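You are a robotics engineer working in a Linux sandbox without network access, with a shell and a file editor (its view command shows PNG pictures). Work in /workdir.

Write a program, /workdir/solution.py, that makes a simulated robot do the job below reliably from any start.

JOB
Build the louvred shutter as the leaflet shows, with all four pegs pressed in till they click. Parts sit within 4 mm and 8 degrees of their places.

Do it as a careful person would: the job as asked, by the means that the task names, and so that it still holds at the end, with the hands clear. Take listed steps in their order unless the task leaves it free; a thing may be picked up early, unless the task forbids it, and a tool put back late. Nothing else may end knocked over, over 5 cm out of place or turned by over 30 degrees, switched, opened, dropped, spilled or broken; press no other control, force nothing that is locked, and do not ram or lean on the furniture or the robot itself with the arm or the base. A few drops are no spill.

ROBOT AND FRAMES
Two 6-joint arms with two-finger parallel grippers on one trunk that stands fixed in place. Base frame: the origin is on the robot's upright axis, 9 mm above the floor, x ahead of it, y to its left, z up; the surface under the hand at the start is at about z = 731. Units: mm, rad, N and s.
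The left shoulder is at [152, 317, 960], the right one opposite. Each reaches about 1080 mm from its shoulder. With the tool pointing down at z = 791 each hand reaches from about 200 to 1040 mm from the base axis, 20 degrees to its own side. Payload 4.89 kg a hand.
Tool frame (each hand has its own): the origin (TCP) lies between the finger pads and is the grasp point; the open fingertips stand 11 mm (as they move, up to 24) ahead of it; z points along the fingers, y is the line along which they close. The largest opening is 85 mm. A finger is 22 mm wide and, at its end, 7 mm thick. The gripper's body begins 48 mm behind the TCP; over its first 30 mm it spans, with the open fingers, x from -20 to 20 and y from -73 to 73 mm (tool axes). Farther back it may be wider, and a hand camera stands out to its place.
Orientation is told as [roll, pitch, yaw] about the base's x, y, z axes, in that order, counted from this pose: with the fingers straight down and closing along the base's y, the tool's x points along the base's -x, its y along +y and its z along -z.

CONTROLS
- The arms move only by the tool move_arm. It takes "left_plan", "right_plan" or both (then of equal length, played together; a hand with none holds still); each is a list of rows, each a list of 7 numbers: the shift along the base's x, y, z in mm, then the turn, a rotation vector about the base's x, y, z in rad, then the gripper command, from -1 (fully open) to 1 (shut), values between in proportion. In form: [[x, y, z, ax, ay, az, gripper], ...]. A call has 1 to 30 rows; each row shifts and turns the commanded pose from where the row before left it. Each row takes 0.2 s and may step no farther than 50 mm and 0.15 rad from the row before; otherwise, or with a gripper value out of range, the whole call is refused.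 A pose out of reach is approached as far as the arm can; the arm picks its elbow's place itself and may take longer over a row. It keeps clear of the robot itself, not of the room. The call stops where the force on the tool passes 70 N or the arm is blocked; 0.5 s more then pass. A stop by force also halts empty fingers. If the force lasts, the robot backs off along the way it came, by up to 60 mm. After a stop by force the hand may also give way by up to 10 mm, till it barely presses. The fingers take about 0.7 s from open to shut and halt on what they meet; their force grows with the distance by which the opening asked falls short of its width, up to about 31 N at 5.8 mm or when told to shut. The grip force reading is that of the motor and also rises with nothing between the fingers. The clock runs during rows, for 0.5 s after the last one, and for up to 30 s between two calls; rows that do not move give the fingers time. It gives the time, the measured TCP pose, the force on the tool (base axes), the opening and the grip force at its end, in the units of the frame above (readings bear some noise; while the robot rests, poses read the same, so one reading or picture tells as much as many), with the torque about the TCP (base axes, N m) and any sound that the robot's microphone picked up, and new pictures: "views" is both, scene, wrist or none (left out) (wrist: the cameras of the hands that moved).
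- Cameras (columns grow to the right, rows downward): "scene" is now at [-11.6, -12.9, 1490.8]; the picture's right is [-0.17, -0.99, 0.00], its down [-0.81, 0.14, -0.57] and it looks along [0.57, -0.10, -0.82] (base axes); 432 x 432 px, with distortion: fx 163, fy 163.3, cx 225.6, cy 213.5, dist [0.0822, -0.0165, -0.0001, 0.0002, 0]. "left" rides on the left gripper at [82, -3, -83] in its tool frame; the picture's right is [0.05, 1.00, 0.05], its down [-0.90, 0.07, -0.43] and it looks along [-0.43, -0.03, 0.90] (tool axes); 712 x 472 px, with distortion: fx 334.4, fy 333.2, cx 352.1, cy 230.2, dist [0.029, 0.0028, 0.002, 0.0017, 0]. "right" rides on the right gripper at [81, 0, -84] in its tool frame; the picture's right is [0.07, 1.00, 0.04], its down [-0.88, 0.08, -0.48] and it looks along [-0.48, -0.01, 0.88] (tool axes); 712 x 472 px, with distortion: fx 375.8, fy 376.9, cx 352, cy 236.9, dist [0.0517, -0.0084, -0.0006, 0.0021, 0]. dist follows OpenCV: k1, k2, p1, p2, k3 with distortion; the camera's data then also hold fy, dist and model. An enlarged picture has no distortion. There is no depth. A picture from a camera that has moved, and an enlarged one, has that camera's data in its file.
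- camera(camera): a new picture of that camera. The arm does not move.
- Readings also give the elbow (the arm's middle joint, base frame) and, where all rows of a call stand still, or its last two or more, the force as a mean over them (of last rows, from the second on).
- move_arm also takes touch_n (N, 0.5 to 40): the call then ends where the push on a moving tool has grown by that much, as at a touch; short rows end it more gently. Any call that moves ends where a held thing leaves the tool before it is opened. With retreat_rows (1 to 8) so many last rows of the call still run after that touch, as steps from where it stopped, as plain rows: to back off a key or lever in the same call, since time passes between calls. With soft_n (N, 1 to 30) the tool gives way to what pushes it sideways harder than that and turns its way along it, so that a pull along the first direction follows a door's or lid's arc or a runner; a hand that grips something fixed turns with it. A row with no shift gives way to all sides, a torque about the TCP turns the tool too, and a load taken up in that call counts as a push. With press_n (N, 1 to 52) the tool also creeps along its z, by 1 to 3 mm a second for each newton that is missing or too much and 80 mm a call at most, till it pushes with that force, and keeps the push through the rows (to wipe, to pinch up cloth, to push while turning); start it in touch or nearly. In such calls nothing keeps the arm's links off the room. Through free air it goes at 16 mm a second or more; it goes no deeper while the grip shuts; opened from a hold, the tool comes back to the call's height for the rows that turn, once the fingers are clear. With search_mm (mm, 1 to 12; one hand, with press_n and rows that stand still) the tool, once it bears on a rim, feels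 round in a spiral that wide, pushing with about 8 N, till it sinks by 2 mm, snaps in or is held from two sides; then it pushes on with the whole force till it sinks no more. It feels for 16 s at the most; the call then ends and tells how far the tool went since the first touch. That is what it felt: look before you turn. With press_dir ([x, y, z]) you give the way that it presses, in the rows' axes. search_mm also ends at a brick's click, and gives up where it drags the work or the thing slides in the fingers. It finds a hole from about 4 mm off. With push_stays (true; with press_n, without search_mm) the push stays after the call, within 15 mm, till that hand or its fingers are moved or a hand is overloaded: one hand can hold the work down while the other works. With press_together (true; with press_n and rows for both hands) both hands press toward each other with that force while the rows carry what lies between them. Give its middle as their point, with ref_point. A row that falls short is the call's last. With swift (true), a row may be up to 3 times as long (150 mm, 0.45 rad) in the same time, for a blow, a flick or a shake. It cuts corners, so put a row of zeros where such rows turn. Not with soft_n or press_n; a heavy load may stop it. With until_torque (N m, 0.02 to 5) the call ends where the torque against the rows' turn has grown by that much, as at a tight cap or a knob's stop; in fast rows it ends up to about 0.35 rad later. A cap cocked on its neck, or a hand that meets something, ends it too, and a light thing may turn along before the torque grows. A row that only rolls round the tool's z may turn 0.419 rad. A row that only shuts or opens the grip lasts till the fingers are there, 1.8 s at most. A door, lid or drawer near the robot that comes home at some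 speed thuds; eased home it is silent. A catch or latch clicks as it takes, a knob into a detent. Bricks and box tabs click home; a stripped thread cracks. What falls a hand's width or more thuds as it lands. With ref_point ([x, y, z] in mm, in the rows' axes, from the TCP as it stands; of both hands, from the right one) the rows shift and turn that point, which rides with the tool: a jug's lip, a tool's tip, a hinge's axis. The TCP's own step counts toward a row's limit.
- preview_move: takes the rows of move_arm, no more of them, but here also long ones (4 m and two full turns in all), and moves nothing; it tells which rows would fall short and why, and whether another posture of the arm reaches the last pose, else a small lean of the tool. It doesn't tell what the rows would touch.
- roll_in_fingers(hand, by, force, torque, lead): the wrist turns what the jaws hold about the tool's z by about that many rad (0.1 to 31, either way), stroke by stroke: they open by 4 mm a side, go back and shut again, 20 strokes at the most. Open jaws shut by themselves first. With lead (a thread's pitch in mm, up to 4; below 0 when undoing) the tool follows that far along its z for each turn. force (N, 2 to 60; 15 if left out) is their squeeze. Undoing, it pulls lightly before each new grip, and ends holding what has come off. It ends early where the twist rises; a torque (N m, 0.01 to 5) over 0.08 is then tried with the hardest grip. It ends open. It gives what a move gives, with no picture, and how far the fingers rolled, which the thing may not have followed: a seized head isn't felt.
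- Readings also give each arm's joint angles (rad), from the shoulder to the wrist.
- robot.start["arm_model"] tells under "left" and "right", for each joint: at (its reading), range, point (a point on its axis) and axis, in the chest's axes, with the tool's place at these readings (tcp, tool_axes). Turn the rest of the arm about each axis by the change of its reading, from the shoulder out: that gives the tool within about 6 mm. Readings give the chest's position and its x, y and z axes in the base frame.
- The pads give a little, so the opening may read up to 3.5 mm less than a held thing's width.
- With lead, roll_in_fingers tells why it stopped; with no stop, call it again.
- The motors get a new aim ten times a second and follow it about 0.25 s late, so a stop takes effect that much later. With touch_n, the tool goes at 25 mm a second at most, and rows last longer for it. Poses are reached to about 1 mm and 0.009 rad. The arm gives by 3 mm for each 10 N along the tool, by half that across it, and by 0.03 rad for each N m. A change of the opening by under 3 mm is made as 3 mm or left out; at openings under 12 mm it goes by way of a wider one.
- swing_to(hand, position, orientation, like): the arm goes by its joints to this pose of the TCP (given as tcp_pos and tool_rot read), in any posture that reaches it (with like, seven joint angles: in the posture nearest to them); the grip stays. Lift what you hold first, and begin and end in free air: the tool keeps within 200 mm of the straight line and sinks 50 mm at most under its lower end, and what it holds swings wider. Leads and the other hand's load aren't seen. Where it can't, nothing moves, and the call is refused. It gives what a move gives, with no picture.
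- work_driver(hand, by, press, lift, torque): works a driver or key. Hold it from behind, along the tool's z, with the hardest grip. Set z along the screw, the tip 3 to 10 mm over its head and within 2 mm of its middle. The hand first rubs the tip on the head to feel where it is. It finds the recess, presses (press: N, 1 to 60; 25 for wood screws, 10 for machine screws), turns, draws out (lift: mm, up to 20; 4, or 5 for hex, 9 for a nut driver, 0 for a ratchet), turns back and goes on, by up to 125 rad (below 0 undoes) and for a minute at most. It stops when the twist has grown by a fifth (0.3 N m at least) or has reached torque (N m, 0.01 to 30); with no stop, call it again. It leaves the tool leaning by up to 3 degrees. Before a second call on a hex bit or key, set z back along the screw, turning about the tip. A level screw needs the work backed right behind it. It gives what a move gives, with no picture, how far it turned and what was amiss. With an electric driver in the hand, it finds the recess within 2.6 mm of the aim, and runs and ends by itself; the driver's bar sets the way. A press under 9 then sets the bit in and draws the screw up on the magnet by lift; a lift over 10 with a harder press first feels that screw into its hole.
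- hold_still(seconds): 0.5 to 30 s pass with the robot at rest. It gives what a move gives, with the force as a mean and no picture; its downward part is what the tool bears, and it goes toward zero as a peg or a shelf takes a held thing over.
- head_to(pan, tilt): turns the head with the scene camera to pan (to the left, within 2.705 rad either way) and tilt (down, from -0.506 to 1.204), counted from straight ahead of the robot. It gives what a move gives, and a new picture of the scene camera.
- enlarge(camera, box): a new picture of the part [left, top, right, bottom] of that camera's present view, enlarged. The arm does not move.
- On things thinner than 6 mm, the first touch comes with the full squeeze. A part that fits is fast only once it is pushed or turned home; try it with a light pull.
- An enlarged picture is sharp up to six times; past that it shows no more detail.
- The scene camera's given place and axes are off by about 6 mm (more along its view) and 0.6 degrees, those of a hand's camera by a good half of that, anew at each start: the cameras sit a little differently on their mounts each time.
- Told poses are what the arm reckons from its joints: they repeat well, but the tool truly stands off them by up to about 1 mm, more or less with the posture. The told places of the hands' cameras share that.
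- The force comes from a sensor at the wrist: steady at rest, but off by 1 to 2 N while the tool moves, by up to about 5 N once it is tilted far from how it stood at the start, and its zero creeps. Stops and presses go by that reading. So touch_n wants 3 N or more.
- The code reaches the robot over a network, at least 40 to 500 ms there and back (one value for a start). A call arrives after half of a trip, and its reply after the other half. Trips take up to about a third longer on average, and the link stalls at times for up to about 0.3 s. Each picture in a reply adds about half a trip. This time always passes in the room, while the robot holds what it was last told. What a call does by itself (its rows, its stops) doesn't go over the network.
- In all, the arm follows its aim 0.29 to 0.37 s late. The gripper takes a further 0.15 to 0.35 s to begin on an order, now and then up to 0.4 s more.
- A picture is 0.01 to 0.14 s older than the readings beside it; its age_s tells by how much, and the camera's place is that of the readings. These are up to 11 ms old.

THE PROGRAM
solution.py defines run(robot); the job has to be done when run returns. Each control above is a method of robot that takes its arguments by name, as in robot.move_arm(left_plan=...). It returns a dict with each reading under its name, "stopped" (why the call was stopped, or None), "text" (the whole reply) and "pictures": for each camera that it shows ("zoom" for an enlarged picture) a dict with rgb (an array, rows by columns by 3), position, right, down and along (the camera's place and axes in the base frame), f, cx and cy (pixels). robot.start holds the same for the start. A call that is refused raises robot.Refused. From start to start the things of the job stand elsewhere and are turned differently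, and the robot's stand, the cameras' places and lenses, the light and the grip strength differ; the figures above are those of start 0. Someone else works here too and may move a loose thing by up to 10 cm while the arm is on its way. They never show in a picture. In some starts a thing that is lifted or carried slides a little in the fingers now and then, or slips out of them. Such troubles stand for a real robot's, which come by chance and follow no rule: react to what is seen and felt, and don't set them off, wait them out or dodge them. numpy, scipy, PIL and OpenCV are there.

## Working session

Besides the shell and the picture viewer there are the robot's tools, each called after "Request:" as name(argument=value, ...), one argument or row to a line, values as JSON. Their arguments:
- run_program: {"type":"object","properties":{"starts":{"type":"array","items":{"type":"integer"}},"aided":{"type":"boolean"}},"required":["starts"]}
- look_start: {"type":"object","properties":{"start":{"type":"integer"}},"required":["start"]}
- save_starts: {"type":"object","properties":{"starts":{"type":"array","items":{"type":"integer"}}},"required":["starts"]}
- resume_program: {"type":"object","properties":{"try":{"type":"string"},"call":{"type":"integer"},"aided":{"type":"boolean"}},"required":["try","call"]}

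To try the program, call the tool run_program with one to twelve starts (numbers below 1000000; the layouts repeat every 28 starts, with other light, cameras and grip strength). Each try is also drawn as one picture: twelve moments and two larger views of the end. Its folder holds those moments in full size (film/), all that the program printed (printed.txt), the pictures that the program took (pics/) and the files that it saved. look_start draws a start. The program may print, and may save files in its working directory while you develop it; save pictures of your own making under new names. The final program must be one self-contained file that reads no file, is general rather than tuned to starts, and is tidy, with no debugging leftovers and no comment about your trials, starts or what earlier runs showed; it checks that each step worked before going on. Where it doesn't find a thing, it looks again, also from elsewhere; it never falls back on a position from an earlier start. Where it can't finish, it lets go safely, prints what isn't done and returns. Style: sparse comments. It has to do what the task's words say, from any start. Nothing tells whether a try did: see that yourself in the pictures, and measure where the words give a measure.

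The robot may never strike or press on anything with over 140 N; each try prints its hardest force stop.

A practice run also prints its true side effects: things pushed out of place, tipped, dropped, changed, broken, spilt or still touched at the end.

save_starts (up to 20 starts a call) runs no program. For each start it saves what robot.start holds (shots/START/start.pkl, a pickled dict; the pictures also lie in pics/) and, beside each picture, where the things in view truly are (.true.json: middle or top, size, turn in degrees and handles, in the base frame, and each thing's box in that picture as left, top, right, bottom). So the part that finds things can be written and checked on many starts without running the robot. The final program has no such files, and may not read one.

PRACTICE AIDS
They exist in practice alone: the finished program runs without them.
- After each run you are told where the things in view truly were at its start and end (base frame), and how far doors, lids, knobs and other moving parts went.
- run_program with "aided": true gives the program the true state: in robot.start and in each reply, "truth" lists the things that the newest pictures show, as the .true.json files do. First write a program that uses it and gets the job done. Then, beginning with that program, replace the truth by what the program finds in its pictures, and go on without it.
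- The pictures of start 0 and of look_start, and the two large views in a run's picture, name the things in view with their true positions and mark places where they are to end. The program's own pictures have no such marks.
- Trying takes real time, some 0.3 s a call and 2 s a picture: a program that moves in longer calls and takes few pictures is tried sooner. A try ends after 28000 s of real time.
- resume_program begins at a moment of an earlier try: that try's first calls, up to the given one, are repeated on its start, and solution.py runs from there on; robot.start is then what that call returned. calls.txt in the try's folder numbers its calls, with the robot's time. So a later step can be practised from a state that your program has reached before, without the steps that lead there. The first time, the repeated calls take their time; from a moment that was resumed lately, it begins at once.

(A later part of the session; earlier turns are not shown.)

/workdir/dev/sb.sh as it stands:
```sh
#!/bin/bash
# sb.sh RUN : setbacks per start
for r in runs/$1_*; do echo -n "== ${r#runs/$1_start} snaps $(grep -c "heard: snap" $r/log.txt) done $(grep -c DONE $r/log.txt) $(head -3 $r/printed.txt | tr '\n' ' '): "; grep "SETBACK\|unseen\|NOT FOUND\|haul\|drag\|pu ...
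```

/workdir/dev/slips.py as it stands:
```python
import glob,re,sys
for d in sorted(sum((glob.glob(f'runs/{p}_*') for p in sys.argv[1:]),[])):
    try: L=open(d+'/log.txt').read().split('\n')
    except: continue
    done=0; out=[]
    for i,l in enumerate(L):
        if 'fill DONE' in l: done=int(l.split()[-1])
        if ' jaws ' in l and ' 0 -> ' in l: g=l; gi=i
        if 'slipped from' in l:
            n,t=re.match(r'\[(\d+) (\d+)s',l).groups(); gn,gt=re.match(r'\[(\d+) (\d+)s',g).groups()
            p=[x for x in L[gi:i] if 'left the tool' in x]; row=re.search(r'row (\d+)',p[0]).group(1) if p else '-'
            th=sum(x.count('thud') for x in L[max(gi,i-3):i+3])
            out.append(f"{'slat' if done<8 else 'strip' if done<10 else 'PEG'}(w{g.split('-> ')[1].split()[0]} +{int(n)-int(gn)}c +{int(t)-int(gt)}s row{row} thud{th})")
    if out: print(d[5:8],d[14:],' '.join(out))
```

```bash
cd /workdir; bash dev/sb.sh 035 | tail -1; for s in 2047 2050; do echo == $s; grep -n "DONE\|SETBACK\|haul\|hand_over\|handover" runs/035_start$s/log.txt | cut -c1-150; done; ls runs/035_start2050
```

```text
== 2050 snaps 4 done 14 : [95] slip;[214] haul RACK [-39.6 5.4 0. ] -> [-38.9 5.1 0. ];[214] no slat can be gripped;[246] haul RACK [-39.6 5.4 0. ] -> [-78.1 10.3 0. ];[246] no slat can be gripped;[581] haul RACK [ 78.1 -10.3 -0. ] -> [ 0. -0.2 0. ];
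== 2047
35:[79 195s r257] fill DONE 1
50:[103 261s r342] fill DONE 2
66:[127 327s r417] fill DONE 3
82:[152 395s r492] fill DONE 4
97:[173 445s r550] fill DONE 5
123:[197 505s r617] fill DONE 6
148:[218 552s r660] fill DONE 7
164:[242 611s r729] fill DONE 8
202:[278 690s r819] fill DONE 9
226:[300 742s r876] fill DONE 10
285:[506 1264s r1402] fill DONE 11
326:[536 1332s r1504] fill DONE 12
343:[547 1363s r1532] SETBACK grip the grip missed
426:[708 1785s r1975] fill DONE 13
442:[718 1812s r2005] plan_handover [780.    0.  832.1] r[-53.8 -47.8 -75.8] (np.int64(8), np.int64(12))
483:[762 1918s r2266] fill DONE 14
== 2050
17:[63 124s r156] fill DONE 1
32:[84 168s r203] fill DONE 2
38:[95 193s r231] SETBACK play a part slipped from the fingers
73:[140 288s r341] fill DONE 3
98:[162 334s r393] fill DONE 4
123:[183 372s r436] fill DONE 5
148:[204 410s r474] fill DONE 6
153:[214 437s r496] haul RACK [-39.6   5.4   0. ] -> [-38.9   5.1   0. ]
154:[214 437s r496] SETBACK plan_pick no slat can be gripped
179:[246 507s r571] haul RACK [-39.6   5.4   0. ] -> [-78.1  10.3   0. ]
180:[246 507s r571] SETBACK plan_pick no slat can be gripped
205:[278 572s r640] plan_handover [780.  250.  838.4] r[ 17.6 -22.8  -8.6] (np.int64(0), np.int64(130))
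231:[301 621s r705] fill DONE 7
236:[314 647s r731] plan_handover [780.  250.  838.4] r[ -68.5 -109.8  -25.9] (np.int64(2), np.int64(131))
252:[338 701s r798] fill DONE 8
290:[373 767s r878] fill DONE 9
295:[382 784s r897] plan_handover [780.  250.  838.4] r[  8.    5.1 -81. ] (np.int64(3), np.int64(132))
310:[404 832s r965] fill DONE 10
340:[463 969s r1146] fill DONE 11
346:[474 1005s r1186] plan_handover [780.  250.  838.4] r[-54.1 -51.  -82.3] (np.int64(8), np.int64(12))
366:[504 1073s r1287] fill DONE 12
397:[537 1152s r1395] fill DONE 13
429:[569 1218s r1502] fill DONE 14
435:[581 1252s r1536] haul RACK [ 78.1 -10.3  -0. ] -> [ 0.  -0.2  0. ]
calls.txt
f051_check_hold.pkl
f053_check_hold.pkl
f053_fit_frame.pkl
f059_check_hold.pkl
f063_fit_frame.pkl
f063_sitting.pkl
f072_check_hold.pkl
f074_check_hold.pkl
f074_fit_frame.pkl
f080_check_hold.pkl
f084_fit_frame.pkl
f084_sitting.pkl
f094_check_hold.pkl
f097_fit_frame.pkl
f099_fit_frame.pkl
f099_sitting.pkl
f118_stray.pkl
f128_check_hold.pkl
f130_check_hold.pkl
f130_fit_frame.pkl
f136_check_hold.pkl
f140_fit_frame.pkl
f140_sitting.pkl
f150_check_hold.pkl
f152_check_hold.pkl
f152_fit_frame.pkl
f158_check_hold.pkl
f162_fit_frame.pkl
f162_sitting.pkl
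f171_check_hold.pkl
f173_check_hold.pkl
f173_fit_frame.pkl
f179_check_hold.pkl
f183_fit_frame.pkl
f183_sitting.pkl
f192_check_hold.pkl
f194_check_hold.pkl
f194_fit_frame.pkl
f200_check_hold.pkl
f204_fit_frame.pkl
f204_sitting.pkl
f216_fit_frame.pkl
f218_fit_frame.pkl
f218_sitting.pkl
f237_stray.pkl
f248_fit_frame.pkl
f250_fit_frame.pkl
f250_sitting.pkl
f269_stray.pkl
f278_check_hold.pkl
f282_measure_hold.pkl
f288_check_hold.pkl
f291_check_hold.pkl
f291_fit_frame.pkl
f297_check_hold.pkl
f301_fit_frame.pkl
f301_sitting.pkl
f319_measure_hold.pkl
f325_check_hold.pkl
f328_check_hold.pkl
f328_fit_frame.pkl
f334_check_hold.pkl
f338_fit_frame.pkl
f338_sitting.pkl
f340_fit_frame.pkl
f349_check_tray.pkl
f349_find_strips.pkl
f353_check_tray.pkl
f353_find_strips.pkl
f362_check_hold.pkl
f364_check_hold.pkl
f364_fit_frame.pkl
f373_fit_frame.pkl
f373_sitting.pkl
f382_check_hold.pkl
f386_measure_hold.pkl
f392_check_hold.pkl
f395_check_hold.pkl
f395_fit_frame.pkl
f404_fit_frame.pkl
f404_sitting.pkl
f406_fit_frame.pkl
f406_recheck_strip.pkl
f413_confirm_peg.pkl
f417_confirm_peg.pkl
f421_confirm_peg.pkl
f425_confirm_peg.pkl
f434_confirm_peg.pkl
f443_check_hold.pkl
f445_check_hold.pkl
f446_fit_frame.pkl
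f447_insert_peg.pkl
f456_fit_frame.pkl
f458_sitting.pkl
f465_fit_frame.pkl
f465_recheck_strip.pkl
f478_measure_hold.pkl
f484_check_hold.pkl
f487_check_hold.pkl
f488_fit_frame.pkl
f489_insert_peg.pkl
f497_fit_frame.pkl
f499_sitting.pkl
f506_fit_frame.pkl
f506_recheck_strip.pkl
f516_check_hold.pkl
f518_check_hold.pkl
f519_fit_frame.pkl
f520_insert_peg.pkl
f529_fit_frame.pkl
f531_sitting.pkl
f539_fit_frame.pkl
f539_recheck_strip.pkl
f548_check_hold.pkl
f551_check_hold.pkl
f552_fit_frame.pkl
f553_insert_peg.pkl
f561_fit_frame.pkl
f563_sitting.pkl
f572_fit_frame.pkl
film
film.png
log.txt
pics
printed.txt
solution.py
```

```bash
cd /workdir && export OMP_NUM_THREADS=1 OPENBLAS_NUM_THREADS=1; python dev/pegoff.py 035 2>&1 | tail -20 | cut -c1-200; python dev/slips.py 035 2>&1 | tail -20 | cut -c1-200
```

```text
z8/l4/F-0/o2.1>t1,z9S z8/l4/F-2/o2.4>t1,z9S z8/l4/F-2/o0.9>t1,z9S z8/l4/F0/o2.0>t1,z9S z8/l4/F0/o1.8>t1,z8S z8/l5/F-0/o1.3>t1,z9S z8/l4/F-1/o1.5>t1,z8S z8/l4/F-2/o2.0>t1,z8S z8/l4/F2/o0.9>t1,z10S z9/l
035 2038 slat(w5.9 +1c +2s row6 thud0)
035 2041 slat(w6.0 +1c +2s row6 thud0)
035 2042 slat(w5.9 +1c +2s row6 thud0) slat(w5.9 +1c +2s row6 thud0)
035 2043 strip(w39.9 +1c +2s row6 thud0)
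035 2050 slat(w6.1 +3c +4s row5 thud0)
```

```bash
cd /workdir && sed -n 226,286p runs/035_start2047/log.txt | cut -c1-170
```

```text
[300 742s r876] fill DONE 10
[302 745s r879]   fit fit_frame WORK 0.77 d [ 0.1  0.  -0.2] r[ 0.  0. -0.] 
[302 745s r879]   fit fit_frame WORK 0.77 d [ 0.1  0.  -0.2] r[ 0.  0. -0.] 
[302 745s r879]   fit fit_frame WORK 0.25 d [ 3.6 -0.  -0. ] r[ 0.  -0.  -0.1] 
[302 745s r879]   fit fit_frame WORK 0.22 d [ 2.8 -0.  -0.2] r[ 0.  -0.  -0.1] 
[302 745s r879]   fit fit_frame WORK 0.23 d [-1.6 -0.  -0.1] r[ 0. -0. -0.] 
[302 745s r879]   fit fit_frame WORK 0.22 d [-2.4 -0.1 -0.1] r[-0.  -0.  -0.1] 
[302 745s r879]   fit fit_frame WORK 0.22 d [ 1.1  1.8 -0.1] r[ 0. -0. -3.] 
[302 745s r879]   fit fit_frame WORK 0.19 d [-5.6  3.7 -0.1] r[-0.  0. -3.] 
[302 745s r879]   fit fit_frame WORK 0.24 d [-1.2  0.3 -0.1] r[ 0. -0. -3.] 
[302 745s r879]   fit fit_frame WORK 0.17 d [-6.6  5.2 -0.2] r[-0.   0.  -2.8] 
[302 745s r880]   fit fit_frame WORK 0.77 d [11.6 -1.9 -0.2] r[ 0.  0. -3.] 
[302 745s r880]   fit recheck_strip LAID_STRIP 0.97 d [0.1 0.4 0. ] r[ 0.  -0.   0.2] 
[308 758s r892]   fit confirm_peg PEG 0.95 d [  2.9  -0.4 -33.9] r[-0.1 -4.3  0. ] true [-2.   0.2  1.4]
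[308 758s r892]   fit confirm_peg PEG 0.70 d [-1.5 -0.2 34.4] r[ 0.2 -0.3  0. ] true [ 1.   0.2 20.2]
[312 766s r899]   fit confirm_peg PEG 0.93 d [ -1.4   1.6 -33.7] r[1.7 0.8 0. ] true [-0.3 -0.5  0.9]
[312 766s r900]   fit confirm_peg PEG 0.72 d [ 0.9  0.8 33.8] r[-0.3 -0.2 -0. ] true [ 0.4 -0.3 21. ]
[328 806s r942]   fit confirm_peg PEG 0.76 d [34.4 -2.6 -1.1] r[ 0.   2.2 -0. ] true [0.4 0.1 1.2]
[332 815s r950]   fit confirm_peg PEG 0.56 d [39.   4.9 -0.4] r[ 0.6 -4.4 -0. ] true [-4.7 -3.8  1.1]
[336 823s r958]   fit confirm_peg PEG 0.35 d [ 11.3   4.4 -36.7] r[ 5.  -5.3 -0. ] true [ 129.8 -187.8   -3.3]
[336 823s r958]   fit confirm_peg PEG 0.44 d [-6.3  0.2 59.4] r[-0.2 -0.2  0. ] true [-122.8 -189.5   14.9]
[357 874s r1004]   fit confirm_peg PEG 0.56 d [37.2  1.5  4.3] r[-12.6   8.   -0. ] true [  14.4   51.5 -120.6]
[379 923s r1054]   fit confirm_peg PEG 0.45 d [ -0.6  -1.8 -42.6] r[20.9 -0.1  0. ] true [  5.1 206.5 -51.2]
[379 923s r1055]   fit confirm_peg PEG 0.49 d [ 1.4  0.  42. ] r[0.1 0.2 0. ] true [ -5.8 210.7 -16.7]
[400 983s r1113]   fit confirm_peg PEG 0.59 d [39.5  2.8  1.3] r[ 1.2 -6.1 -0. ] true [-5.2 -3.7  0.4]
[419 1032s r1161]   fit confirm_peg PEG 0.44 d [  7.3   2.  -28.8] r[-2.4 -0.4 -0. ] 
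[419 1032s r1161]   fit confirm_peg PEG 0.47 d [ 1.7 -0.4 -1.5] r[ 0.7 -0.7  0. ] 
[452 1124s r1239]   fit confirm_peg PEG 0.50 d [36.4  1.1 -7.8] r[0.8 1.8 0. ] 
[463 1156s r1266]   fit confirm_peg PEG 0.66 d [34.2 -1.5 -1.6] r[-0.1 10.9 -0. ] true [ 15.3 -60.8 -62.8]
[477 1194s r1297]   fit confirm_peg PEG 0.53 d [23.  -0.7 -1. ] r[-0.6  2.5  0. ] 
[477 1194s r1297] find PEG missing 0 [654 531 773] [646 471 773] [ 983 -149  750] [ 828 -411  775]
[477 1194s r1309] plan_pick left [646.3 471.5 773.1] grasp 10 [ 0.   0.  31.3] w16 tilt 0 cam [ 0. -1.  0.]
[484 1221s r1328] feel left [-0.6 -0.2  0.3] F[-1.1 -1.   1.5]
[485 1223s r1330] jaws left 0 -> 15.6 at [646.1 471.3 804.1] tilt 1 cam [-0. -1. -0.]
[487 1226s r1333]   fit check_hold PEG 0.97 d [-0.5 -0.   0.3] r[-0.2 -1.   0. ] true [0.8 0.3 1. ]
[489 1232s r1340]   fit check_hold PEG 0.95 d [ 0.1 -0.3  0.1] r[-0.2 -0.1 -0. ] true [1.1 0.5 1. ]
[490 1232s r1342]   fit fit_frame WORK 0.83 d [ 0.6 -0.6 -0.1] r[-0.  0. -0.] 
[491 1232s r1343]   fit insert_peg STRIP 0.95 d [-0.1  0.3  0.2] r[ 0.3  0.  -0.1] true [-0.   0.  -0.5]
[493 1237s r1351] feel left [ 0.1  0.5 -0.2] F[-0.9 -1.2  1.3] load [-98.4 -96.4  66.5]
[494 1238s r1355] feel left [-0.1  0.5 -0.2] F[ 0.6 -0.7  1.1] load [-98.5 -98.1  66.7]
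[495 1240s r1363]   ! left stopped in row 4 (left hand): touch  F [0.5, -1.0, -0.4] op 15.6
[495 1240s r1363] feel left [ 0.2 -0.3 -3.6] F[ 0.5 -1.  -0.4] load [-99.2 -98.1  56.9]
[496 1242s r1367] jaws left 23 -> 22.8 at [617.9 227.1 830.9] tilt 2 cam [-1.   0.1 -0. ]
[499 1247s r1371]   fit fit_frame WORK 0.74 d [ 0.3 -0.8 -0. ] r[ 0.  -0.   0.1] 
[499 1247s r1371]   fit fit_frame WORK 0.74 d [ 1.2  4.1 -0. ] r[ 0.  -0.   0.1] 
[499 1247s r1371]   fit fit_frame WORK 0.25 d [0.2 4.2 0.4] r[-0.   0.   0.1] 
[499 1247s r1371]   fit fit_frame WORK 0.24 d [-0.   4.3  0.4] r[-0.   0.   0.2] 
[499 1247s r1371]   fit fit_frame WORK 0.24 d [1.5 4.1 0.3] r[-0.  -0.   0.1] 
[499 1247s r1371]   fit fit_frame WORK 0.24 d [0.2 4.4 0.4] r[-0.   0.   0.2] 
[499 1247s r1371]   fit fit_frame WORK 0.23 d [7.1 1.5 0.3] r[-0.  -0.  -2.9] 
[499 1247s r1371]   fit fit_frame WORK 0.19 d [-0.3  3.4  0.4] r[-0.  -0.  -2.8] 
[499 1247s r1371]   fit fit_frame WORK 0.25 d [-0.   0.4  0.4] r[-0.  -0.  -2.9] 
[499 1247s r1371]   fit fit_frame WORK 0.15 d [1.7 4.7 0.2] r[-0.  -0.  -2.8] 
[499 1247s r1371]   fit fit_frame WORK 0.74 d [ 6.9 -1.5 -0. ] r[ 0.  -0.  -2.9] 
[501 1251s r1374]   fit sitting PEG 0.99 d [0.4 1.  5.4] r[-0.2  0.1 -0. ] true [ 0.2 -1.7  3.5]
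[503 1256s r1381]   ! left stopped in row 9 (left hand): touch  F [-0.7, -1.1, 1.5] op 0.0
[503 1256s r1381] feel left [ -0.1   0.2 -11.6] F[-0.7 -1.1  1.5]
[504 1260s r1395]   ! left  ['heard: snap'] F [-2.4, 0.7, 15.6] op 0.0
[504 1260s r1395] play PRESS [622.4 226.8 834.8] F[-2.4  0.7 15.6] op 0.0 {'stopped': None, 'heard': 'snap'}
[506 1264s r1402] fill DONE 11
[508 1267s r1405]   fit fit_frame WORK 0.76 d [0.2 0.  0. ] r[ 0.  0. -0.] 
```

```bash
cd /workdir && sed -n 148,206p runs/035_start2050/log.txt | cut -c1-170; sed -n 429,445p runs/035_start2050/log.txt | cut -c1-170
```

```text
[204 410s r474] fill DONE 6
[210 429s r488] feel left [ 0.2 -0.5  0.4] F[-0.4  0.2  0.1]
[211 430s r489] jaws left 0 -> 12.2 at [712.3 268.1 783.9] tilt 0 cam [-0.3  0.9 -0. ]
[212 433s r493] feel left [-0.7  0.3 -0.1] F[ 1.5 -1.6  0.3]
[213 435s r495] jaws left 24 -> 23.7 at [672.6 273.1 783.9] tilt 0 cam [-0.3  0.9 -0. ]
[214 437s r496] haul RACK [-39.6   5.4   0. ] -> [-38.9   5.1   0. ]
[214 437s r496] SETBACK plan_pick no slat can be gripped
[216 441s r499]   fit fit_frame WORK 0.84 d [ 0.1 -1.6 -0.2] r[-0.1  0.   0.2] 
[218 443s r501]   fit fit_frame WORK 0.83 d [-0.4 -0.2 -0.3] r[-0.1  0.  -0. ] 
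[218 443s r501]   fit sitting SLAT 0.00 d [-0.  0. 32.] r[-0. -0. -0.] true [-24.5   2.3 -49.6]
[237 479s r544]   fit stray SLAT 0.92 d [1.7 2.2 3.4] r[-0.1  5.4 -0.6] true [ 0.1 -1.  -1.6]
[237 479s r544]   fit stray SLAT 0.92 d [-2.2  0.5 -3.1] r[ 0.  12.4  0.1] true [-0.1 -1.   1.6]
[237 479s r544]   fit stray SLAT 0.92 d [ 2.3 -0.3 -2.6] r[ -0.3 -13.3   0.2] true [0.1 1.  1.6]
[237 479s r544]   fit stray SLAT 0.92 d [2.2 0.6 3.4] r[-0.3 12.6 -0.1] true [ 0.1 -1.  -1.6]
[237 479s r545]   fit stray SLAT 0.92 d [ 2.2 -0.6 -4. ] r[-0.3 -5.9 -0.3] true [0.1 1.  1.6]
[237 479s r545]   fit stray SLAT 0.92 d [-4.8 -3.9 -0.3] r[  1.7 -14.1  -0.4] true [-0.2  1.  -1.6]
[237 479s r545]   fit stray SLAT 0.92 d [-4.8 -0.1  1.1] r[ -1.2 -14.1  -0.1] true [-0.1  1.  -1.6]
[237 479s r546]   fit stray SLAT 0.92 d [-4.8 -0.1  1.1] r[ -1.2 -14.1  -0.1] true [-0.1  1.  -1.6]
[237 479s r546]   fit stray SLAT 0.75 d [15.2  2.4  4.6] r[ -1.2 -25.9   0.1] true [ 1.9  1.1 -1.1]
[237 479s r546]   fit stray SLAT 0.92 d [17.1  1.3 -2.6] r[  1.7 -14.4  -0.4] true [-0.1  1.1 -1.7]
[237 479s r547]   fit stray SLAT 0.81 d [ 16.6   3.1 -19. ] r[  1.6 -14.8  -0.7] true [ 0.3  1.2 -1.8]
[237 479s r547]   fit stray SLAT 0.69 d [ -8.4   2.2 -10.4] r[-0.2 -8.7  1.2] true [16.   0.9 18.7]
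[237 479s r547]   fit stray SLAT 0.69 d [ -1.4  -0.5 -10.5] r[-0.2 -5.   1.3] true [15.3  1.1 19.8]
[237 479s r547]   fit stray SLAT 0.68 d [ -4.5   0.8 -10.4] r[-0.1 -7.1  1.2] true [15.3  1.2 19.2]
[237 479s r548]   fit stray SLAT 0.92 d [-45.8  25.   30.9] r[ 70.3 -49.7  91. ] true [ 0.1 -1.  -1.6]
[237 479s r548] stray [713.5 365.2 779.4] r[ 70.3 -49.7  91. ]
[237 479s r548] find SLAT missing 0 [720 344 778] [714 365 779]
[242 498s r562] feel left [-0.4  0.5  0.3] F[-0.3  0.3  0.6]
[243 500s r563] jaws left 0 -> 12.2 at [673.1 272.1 783.7] tilt 0 cam [-0.3  0.9 -0. ]
[244 503s r568] feel left [-0.4  0.2 -0.1] F[ 2.7 -1.   2. ]
[245 505s r570] jaws left 24 -> 23.7 at [633.9 277.3 783.8] tilt 0 cam [-0.3  0.9 -0. ]
[246 507s r571] haul RACK [-39.6   5.4   0. ] -> [-78.1  10.3   0. ]
[246 507s r571] SETBACK plan_pick no slat can be gripped
[248 511s r574]   fit fit_frame WORK 0.84 d [ 0.3  0.3 -0.4] r[-0.1  0.   0. ] 
[250 513s r576]   fit fit_frame WORK 0.83 d [-0.4 -0.2 -0.2] r[-0.1  0.  -0. ] 
[250 513s r576]   fit sitting SLAT 0.00 d [ 0.  0. 32.] r[ 0. -0.  0.] true [-24.4   2.2 -49.7]
[269 549s r618]   fit stray SLAT 0.90 d [-0.2 -2.9 -2.6] r[-0.3 -5.5  0.3] true [0.4 1.  1.1]
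[269 549s r618]   fit stray SLAT 0.91 d [-0.5 -3.3 -2.4] r[-0.4 -5.9  0. ] true [0.4 1.  1.1]
[269 549s r618]   fit stray SLAT 0.91 d [ 1.7  3.1 -2.2] r[ -0.7 -10.7   0.5] true [0.5 1.  1.2]
[269 549s r618]   fit stray SLAT 0.91 d [-0.3 -1.   2.3] r[ 0.5  6.4 -0.1] true [ 0.4 -1.  -1.1]
[269 549s r618]   fit stray SLAT 0.90 d [ 0.6 -2.8  2.5] r[ 0.3 -5.7 -0.1] true [-0.4  1.  -1.1]
[269 549s r619]   fit stray SLAT 0.90 d [-4.3 -3.3 -1.8] r[  1.9 -13.9  -0.4] true [-0.5  1.  -1.2]
[269 549s r619]   fit stray SLAT 0.90 d [-4.3  0.4 -0.4] r[ -1.1 -13.9  -0.1] true [-0.5  1.  -1.2]
[269 549s r619]   fit stray SLAT 0.90 d [-4.3  0.4 -0.4] r[ -1.1 -13.9  -0.1] true [-0.5  1.  -1.2]
[269 549s r619]   fit stray SLAT 0.77 d [15.2  2.8  3.4] r[  1.9 -26.   -0.6] true [ 2.   1.1 -0.8]
[269 549s r619]   fit stray SLAT 0.91 d [17.6 -3.3 -1.7] r[ -1.1 -14.3  -0.1] true [-0.5  1.  -1.2]
[269 549s r619]   fit stray SLAT 0.91 d [ 17.6  -2.3 -18.1] r[ -1.  -14.1   0. ] true [-0.4  1.1 -1.2]
[269 549s r620]   fit stray SLAT 0.69 d [ -5.9   1.3 -10.9] r[ 0.1 -7.5  1. ] true [15.8  1.2 19.6]
[269 549s r620]   fit stray SLAT 0.70 d [  0.3  -1.2 -11.1] r[ 0.  -3.4  1. ] true [15.7  1.3 20.8]
[269 549s r620]   fit stray SLAT 0.69 d [ -2.7   0.1 -11. ] r[ 0.  -5.8  1. ] true [15.8  1.2 20.1]
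[269 549s r621]   fit stray SLAT 0.91 d [-45.7  26.6  30.5] r[ 70.2 -49.8  90.9] true [ 0.4 -1.  -1.1]
[269 549s r621] stray [674.4 370.5 778.9] r[ 70.2 -49.8  90.9]
[269 549s r621] find SLAT missing 0 [681 348 778] [674 371 779]
[269 549s r622] plan_pick left [681.1 348.3 778.4] grasp 55 [ 0.  81.4 33.6] w6 tilt 40 cam [-0.7 -0.3  0.6]
[275 568s r633] feel left [ 0.3 -0.2  0.9] F[-1.4  0.6  1.1]
[276 570s r635] jaws left 0 -> 6.4 at [758.7 375.4 812.7] tilt 40 cam [-0.7 -0.3  0.6]
[278 572s r638]   fit check_hold SLAT 0.84 d [-0.1  0.2 -0.1] r[ 0.  -0.2  0. ] true [-1.3  0.2 -0.5]
[278 572s r640] plan_handover [780.  250.  838.4] r[ 17.6 -22.8  -8.6] (np.int64(0), np.int64(130))
[282 583s r655]   fit measure_hold SLAT 0.86 d [-0.3 -7.3 27.1] r[-16.4   0.9  -0.1] true [0.4 0.2 1.1]
[569 1218s r1502] fill DONE 14
[572 1230s r1511]   fit fit_frame WORK 0.83 d [-0.2 -1.2 -0.4] r[-0.1  0.   0.2] 
[577 1242s r1523] feel left [ 0.   0.4 -0. ] F[ 0.2 -0.2  0.2]
[578 1244s r1524] jaws left 0 -> 12.2 at [621.6 311.9 784.1] tilt 0 cam [-0.3  0.9  0. ]
[579 1249s r1533] feel left [0.  0.2 1. ] F[-1.4 -0.8 -0.3]
[580 1250s r1534] jaws left 24 -> 23.7 at [699.8 301.4 783.2] tilt 0 cam [-0.3  0.9  0. ]
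[581 1252s r1536] haul RACK [ 78.1 -10.3  -0. ] -> [ 0.  -0.2  0. ]
[582 1256s r1540] end
```

```bash
cd /workdir && sed -n 286,490p runs/035_start2047/log.txt | grep -v "fit_frame" | cut -c1-160
```

```text
[508 1267s r1405]   fit recheck_strip LAID_STRIP 0.98 d [-0.   0.2 -0. ] r[-0. -0.  0.] 
[508 1267s r1414] plan_pick left [654.1 530.8 772.7] grasp 10 [ 0.   0.  31.3] w16 tilt 0 cam [-0.3 -1.   0. ]
[514 1289s r1429] feel left [0.4 0.4 0.2] F[-0.6 -1.2  0.9]
[515 1291s r1432] jaws left 0 -> 15.6 at [652.1 530.6 803.9] tilt 0 cam [-0.3 -1.   0. ]
[517 1293s r1436]   fit check_hold PEG 0.99 d [-0.2 -0.2  0.1] r[-0.1 -0.5 -0. ] true [ 0.5 -0.4  0.3]
[519 1299s r1443]   fit check_hold PEG 0.59 d [-0.4 -0.4 -0.1] r[-0.4  0.1  0. ] true [ 1.4 -0.3  0.9]
[521 1299s r1445]   fit insert_peg STRIP 0.95 d [-0.2  0.6  0.2] r[0.3 0.  0.1] true [-0.2 -0.2 -0.6]
[523 1304s r1454] feel left [-0.1 -0.2  0.8] F[-0.2 -0.1  1.5] load [-99.9  96.4  65.7]
[524 1306s r1458] feel left [ 0.2  0.7 -0.1] F[-3.2 -1.1  1.4] load [-99.9  97.8  65.8]
[525 1308s r1466]   ! left stopped in row 4 (left hand): touch  F [-1.8, -2.0, 0.4] op 15.6
[525 1308s r1466] feel left [-0.2  0.  -3.7] F[-1.8 -2.   0.4] load [-99.6  98.   57.2]
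[526 1310s r1470] jaws left 23 -> 22.8 at [809.9 263.2 830.6] tilt 1 cam [-1.   0.1 -0. ]
[531 1318s r1478]   fit sitting PEG 0.79 d [0.1 1.2 6.6] r[-0.5 -0.1  0. ] true [ 0.1 -1.9  2.3]
[533 1324s r1484]   ! left stopped in row 9 (left hand): touch  F [-1.4, -0.7, 1.3] op 0.0
[533 1324s r1484] feel left [ -0.8  -0.4 -11.9] F[-1.4 -0.7  1.3]
[534 1328s r1497]   ! left  ['heard: snap'] F [-4.5, -0.2, 16.4] op 0.0
[534 1328s r1497] play PRESS [811.7 263.5 835. ] F[-4.5 -0.2 16.4] op 0.0 {'stopped': None, 'heard': 'snap'}
[536 1332s r1504] fill DONE 12
[538 1334s r1507]   fit recheck_strip LAID_STRIP 1.00 d [-0.1 -0.5  0. ] r[ 0.  -0.  -0.3] 
[538 1334s r1513] plan_pick right [ 828.2 -411.5  775.2] grasp 0 [-12.   0.  31.] w16 tilt 43 cam [-0.7 -0.1 -0.7]
[545 1359s r1529] feel left [-0.3 -0.3 -0.1] F[0.  0.6 1.4]
[546 1361s r1531] jaws right 0 -> 0.0 at [ 796.3 -415.7  786.3] tilt 43 cam [-0.7 -0.1 -0.7]
[547 1363s r1532] jaws right 22 -> 21.9 at [ 796.3 -415.7  786.3] tilt 43 cam [-0.7 -0.1 -0.7]
[547 1363s r1532] SETBACK grip the grip missed
[555 1380s r1547]   fit sitting PEG 0.20 d [0.9 1.1 7.2] r[-0.7  0.4 -0. ] true [-200.6   -1.8   -7.9]
[557 1384s r1551]   fit recheck_strip LAID_STRIP 0.99 d [-0.1 -0.  -0. ] r[ 0.  0. -0.] 
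[564 1402s r1569]   fit confirm_peg PEG 0.85 d [33.8  0.2 -0.7] r[ 0. -1.  0.] true [0.3 0.2 1.2]
[624 1557s r1725]   fit confirm_peg PEG 0.58 d [38.9  4.9 -0.4] r[-0.  -3.3 -0. ] true [-5.  -4.   0.9]
[634 1583s r1746]   fit confirm_peg PEG 0.59 d [40.3  3.   2.5] r[ 2.4 -9.6  0. ] true [-6.  -4.2  0.7]
[638 1590s r1753]   fit confirm_peg PEG 0.66 d [49.7  1.6  8.1] r[-0.2 -5.9 -0. ] true [-8.4 49.1 48.9]
[655 1633s r1789]   fit confirm_peg PEG 0.55 d [46.5  0.4  1.2] r[-0.1 -3.4 -0. ] true [ -8.2 -81.2  48.6]
[672 1680s r1829]   fit confirm_peg PEG 0.51 d [37.   5.1  0.9] r[ 4.7 -6.  -0. ] true [-3.6 -3.5  0.9]
[672 1680s r1829] find PEG missing 0 [ 983 -149  750] [ 840 -273  746]
[672 1680s r1835] plan_pick right [ 840.  -272.9  746.3] grasp 56 [15.7  0.  28.1] w16 tilt 58 cam [0.3 0.4 0.8]
[678 1700s r1850] feel left [-0.3 -0.3  0.1] F[ 0.  -0.9  1.5]
[679 1702s r1852] jaws right 0 -> 15.9 at [ 821.7 -289.7  765.2] tilt 57 cam [0.4 0.4 0.8]
[681 1704s r1856]   fit check_hold PEG 0.89 d [ 2.1 -0.2 -0.9] r[-1.2 -8.  -0. ] true [2.3 0.6 1.2]
[684 1719s r1873]   fit measure_hold PEG 0.89 d [17.1 -0.1 -1.2] r[ -2.2 -25.4  -0.2] true [-0.7  0.  -0.5]
[688 1736s r1896]   fit recheck_strip LAID_STRIP 1.00 d [-0. -0.  0.] r[-0. -0. -0.] 
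[691 1746s r1906]   fit check_hold PEG 0.89 d [-0.8  0.2  0.3] r[-0.1  0.4 -0. ] true [-0.  -0.1  0.4]
[693 1746s r1908]   fit insert_peg STRIP 0.96 d [-0.1  0.2  0.1] r[ 0.3  0.  -0. ] true [ 0.1 -0.2 -0.7]
[695 1751s r1918] feel left [-0.2 -0.6 -0.2] F[ 0.2 -0.6  1.2] load [100.3 -96.7  66.9]
[696 1753s r1923] feel left [-0.3  0.7  0. ] F[ 0.4 -0.3  0.9] load [100.6 -97.7  66.9]
[697 1754s r1930] feel left [ 0.1 -0.4 -2.6] F[1.2 1.8 4. ] load [100.6 -97.9  62.4]
[698 1756s r1933] jaws right 23 -> 22.8 at [645.4  20.1 827.6] tilt 33 cam [-0.6 -0.6 -0.5]
[703 1767s r1942]   fit sitting PEG 0.94 d [1.1 0.7 9.9] r[-0.2  1.3 -0. ] true [-0.6 -2.2  3.3]
[705 1777s r1952]   ! right stopped in row 9 (right hand): touch  F [-0.2, 0.5, 0.9] op 0.0
[705 1777s r1952] feel left [ -0.8  -0.1 -11.9] F[-0.2  0.5  0.9]
[706 1781s r1966]   ! right  ['heard: snap'] F [-1.7, -2.0, 15.6] op 0.0
[706 1781s r1966] play PRESS [660.3  29.6 834.2] F[-1.7 -2.  15.6] op 0.0 {'stopped': None, 'heard': 'snap'}
[708 1785s r1975] fill DONE 13
[710 1791s r1980]   fit recheck_strip LAID_STRIP 0.94 d [-0. -0.  0.] r[ 0. -0. -0.] 
[710 1791s r1983] plan_pick right [ 982.7 -149.1  750.3] grasp 246 [ 20.1   0.  -19.2] w8 tilt 24 cam [-0.4 -0.8 -0.4]
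[716 1808s r1994] feel left [-0.6  0.1 -1.2] F[ 0.  -0.7  4.5]
[717 1810s r1996] jaws right 0 -> 7.5 at [ 976.1 -165.9  770. ] tilt 24 cam [-0.4 -0.8 -0.4]
[718 1812s r2005] plan_handover [780.    0.  832.1] r[-53.8 -47.8 -75.8] (np.int64(8), np.int64(12))
[722 1826s r2023]   fit measure_hold PEG 0.61 d [ -2.2  -2.9 -12.1] r[ 6.6 -7.3 -0.5] true [ 0.8 -0.1  1.5]
[724 1834s r2031] feel left [ 0.4 -0.2 -0.1] F[ 1.6 -0.1  0.9]
[725 1836s r2033] jaws left 0 -> 16.5 at [779.5  25.6 850.4] tilt 52 cam [-0.8 -0.4  0.4]
[726 1838s r2035] jaws right 18 -> 18.3 at [781.2 -26.  842.6] tilt 49 cam [-0.1 -0.7 -0.7]
[728 1840s r2039]   fit check_hold PEG 0.73 d [-0.7  0.3  0. ] r[ 1.2 -1.5  0. ] true [1.  0.2 1.5]
[731 1850s r2052]   fit check_hold PEG 0.59 d [ 0.4  0.  -0.8] r[ 0.2  3.7 -0. ] true [ 0.4 -0.3  2.1]
[733 1850s r2054]   fit insert_peg STRIP 0.86 d [-0.1  0.2  0. ] r[ 0.1 -0.   0.1] true [-0.2 -0.5 -0.5]
[735 1856s r2065]   ! left stopped in row 3 (left hand): touch  F [-1.4, -1.3, 1.4] op 15.9
[735 1856s r2065] feel left [ 0.1 -0.7 -4.3] F[-1.4 -1.3  1.4] load [99.5 95.8 70.8]
[738 1860s r2083]   ! left stopped in row 4 (left hand): touch  F [-1.2, -1.7, 1.8] op 15.9
[738 1860s r2083] feel left [-0.5  0.1 -4.5] F[-1.2 -1.7  1.8] load [99.2 97.2 71. ]
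[741 1865s r2099]   ! left stopped in row 3 (left hand): touch  F [-1.2, -1.5, 1.2] op 15.9
[741 1865s r2099] feel left [-0.6 -0.2 -4.5] F[-1.2 -1.5  1.2] load [100.3  94.1  71. ]
[744 1869s r2115] feel left [-0.6  0.1  0.1] F[-1.6 -0.7  1.6] load [102.1  98.5  66.4]
[745 1870s r2121] feel left [0.8 1.4 0.1] F[-5.  -1.8  1.6] load [102.8  99.4  66.3]
[746 1872s r2130]   ! left stopped in row 4 (left hand): touch  F [-2.1, -1.2, -1.9] op 15.9
[746 1872s r2130] feel left [-0.2 -0.6 -6.2] F[-2.1 -1.2 -1.9] load [102.2  99.3  59.7]
[747 1874s r2135] jaws left 23 -> 22.5 at [850.7  66.5 837.3] tilt 8 cam [-0.8  0.6 -0.1]
[752 1883s r2143]   fit sitting PEG 0.68 d [ 1.5  1.4 17.3] r[ 0.  3. -0.] true [-0.2  0.7 -3.7]
[754 1889s r2150]   ! left stopped in row 8 (left hand): touch  F [-1.4, -1.0, 0.8] op 0.0
[754 1889s r2150] feel left [ -0.1  -0.2 -16.4] F[-1.4 -1.   0.8]
[755 1894s r2165] play PRESS [856.   65.  845.9] F[-4.3  1.2 16.2] op 0.0 {'stopped': None}
[756 1898s r2182] play PRESS [855.8  64.7 845.4] F[-6.1  0.7 22. ] op 0.0 {'stopped': None}
[757 1902s r2198] play PRESS [855.3  64.5 844.9] F[-7.8  1.4 27.7] op 0.0 {'stopped': None}
[758 1906s r2216] play PRESS [854.7  64.7 837.9] F[-9.2  2.1 25.1] op 0.0 {'stopped': None}
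[759 1910s r2233] play PRESS [854.8  64.5 837.7] F[-13.7   3.   41.9] op 0.0 {'stopped': None}
[760 1914s r2249] play PRESS [854.7  64.5 837.5] F[-16.    3.3  51.9] op 0.0 {'stopped': None}
[761 1916s r2260]   ! left  ['heard: snap'] F [-2.1, 0.7, 15.9] op 0.0
[762 1918s r2266] fill DONE 14
[763 1923s r2271] end
```

View /workdir/runs/035_start2047/film.png

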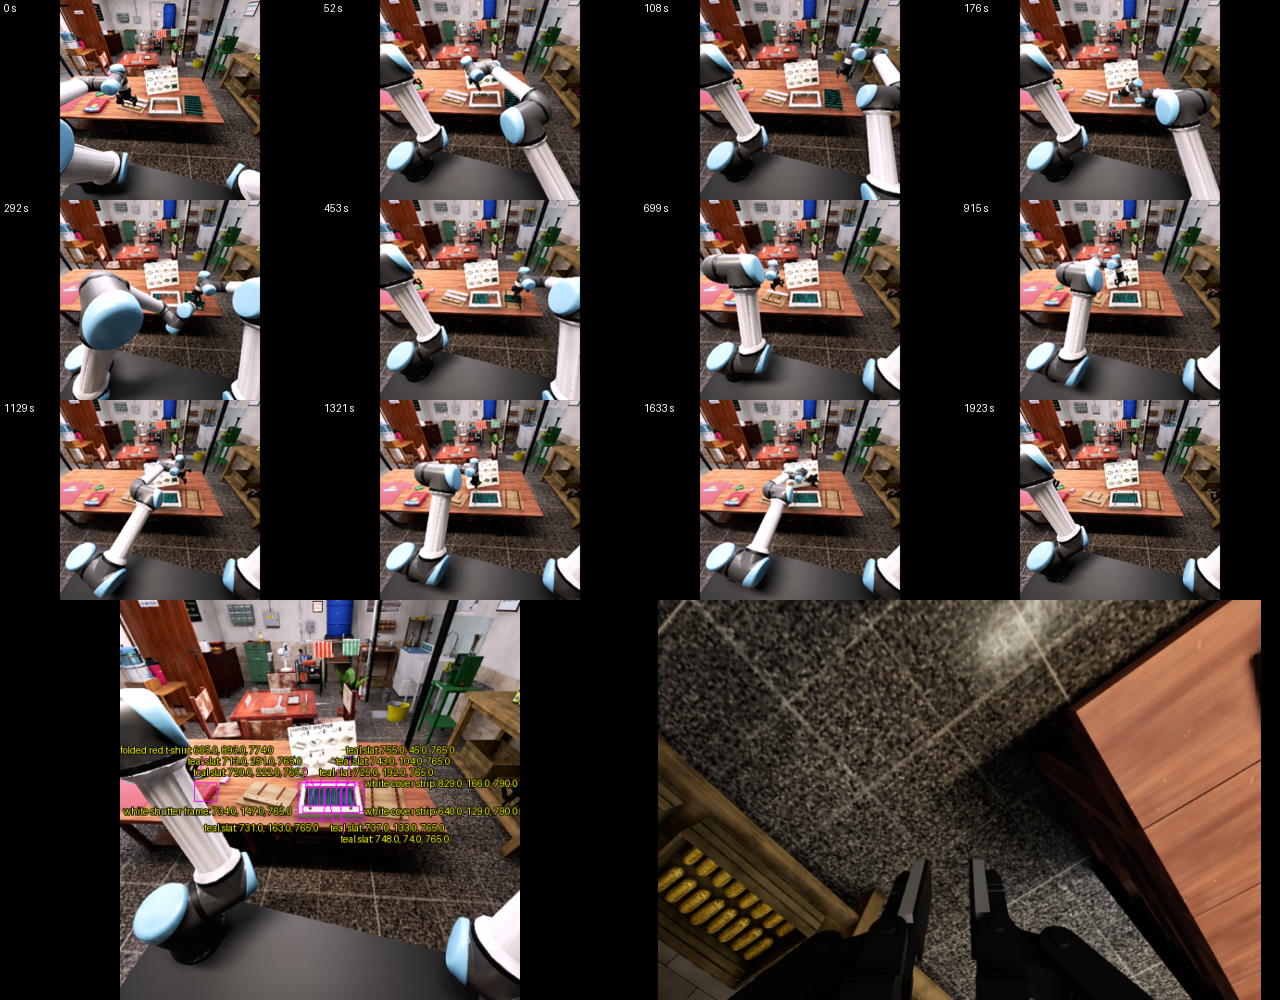

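```bash
cd /workdir && ls runs/035_start2047/ | grep confirm_peg; cat dev/show.py; grep -n "def " src/75_scout.py
```

```text
f308_confirm_peg.pkl
f312_confirm_peg.pkl
f328_confirm_peg.pkl
f332_confirm_peg.pkl
f336_confirm_peg.pkl
f357_confirm_peg.pkl
f379_confirm_peg.pkl
f400_confirm_peg.pkl
f419_confirm_peg.pkl
f452_confirm_peg.pkl
f463_confirm_peg.pkl
f477_confirm_peg.pkl
f564_confirm_peg.pkl
f624_confirm_peg.pkl
f634_confirm_peg.pkl
f638_confirm_peg.pkl
f655_confirm_peg.pkl
f672_confirm_peg.pkl
"""show.py out.png scale pkl... : overlays of dumped fits"""
import sys; sys.path.insert(0,'/workdir/dev')
from data import *
def unpack(f):
    d=pickle.load(open(f,'rb')); vs=[]
    for p in d['views']:
        v=View.__new__(View); v.__dict__.update(p); v.image=cv2.imdecode(np.frombuffer(p['image'],np.uint8),1).astype(np.float32); v.blinds=[Box(*b) for b in p['blinds']]; vs.append(v)
    d['views']=vs; d['others']=[Box(*b) for b in d['others']]
    for k in('parts','built'): d[k]=[Part(globals()[n],P) for n,P in d[k]]
    d['name']=d['shape']; d['shape']=globals().get(d['shape']) or dressed(d['built'])
    return d
if __name__=='__main__':
    ims=[]
    for f in sys.argv[3:]:
        d=unpack(f)
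        for v in d['views']:
            im=bgr(v)
            try: drawm(im,v,d['shape'],d['P'],d['others'])
            except Exception as e: print(e)
            cv2.putText(im,f[-28:]+f" {d['sup']:.2f}",(5,18),0,.55,(0,255,255),2); ims.append(im)
    sheet(ims,sys.argv[1],2 if len(ims)<5 else 3,float(sys.argv[2]))
4:    def above(self, point, height):
7:    def middle(self, height):
10:    def over_frame(self, points):
13:    def inland(self, point):
18:    def of_kind(self, shape):
21:    def open_seats(self, kind):
25:    def missing(self, shape):
28:    def note(self, shape, found, least):
33:    def spot_frame(self, views):
38:    def find_frame(self):
52:    def find_leaflet(self):
60:    def calibrate(self, hand):
78:    def survey(self):
93:    def fit_frame(self, views, guess, play, covered=()):
97:    def view_frame(self, spot=0, distance=290, sight=-Z, hands=None):
113:    def check_frame(self, views):
122:    def find_board(self, views, shape, near, guesses=()):
126:        def likeliest(poses):
137:    def spot_strips(self, views):
145:    def check_tray(self, views):
153:    def spot_slats(self, near):
166:    def rested(self, views, shape, pose, support, others):
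176:    def stray(self, views, shape, near):
195:    def hunt(self, shape, near):
201:    def hunt_through(self, shape, places):
209:    def losses(self, shape):
215:    def find_slats(self):
225:    def find_strips(self):
239:    def could_be_peg(self, views, pose, others):
245:    def confirm_peg(self, point):
263:    def peg_views(self, home):
274:    def find_pegs(self):
277:        def promise(hint):
281:        def follow(least, most):
303:    def forget(self, shape):
307:    def find(self, shape):
```

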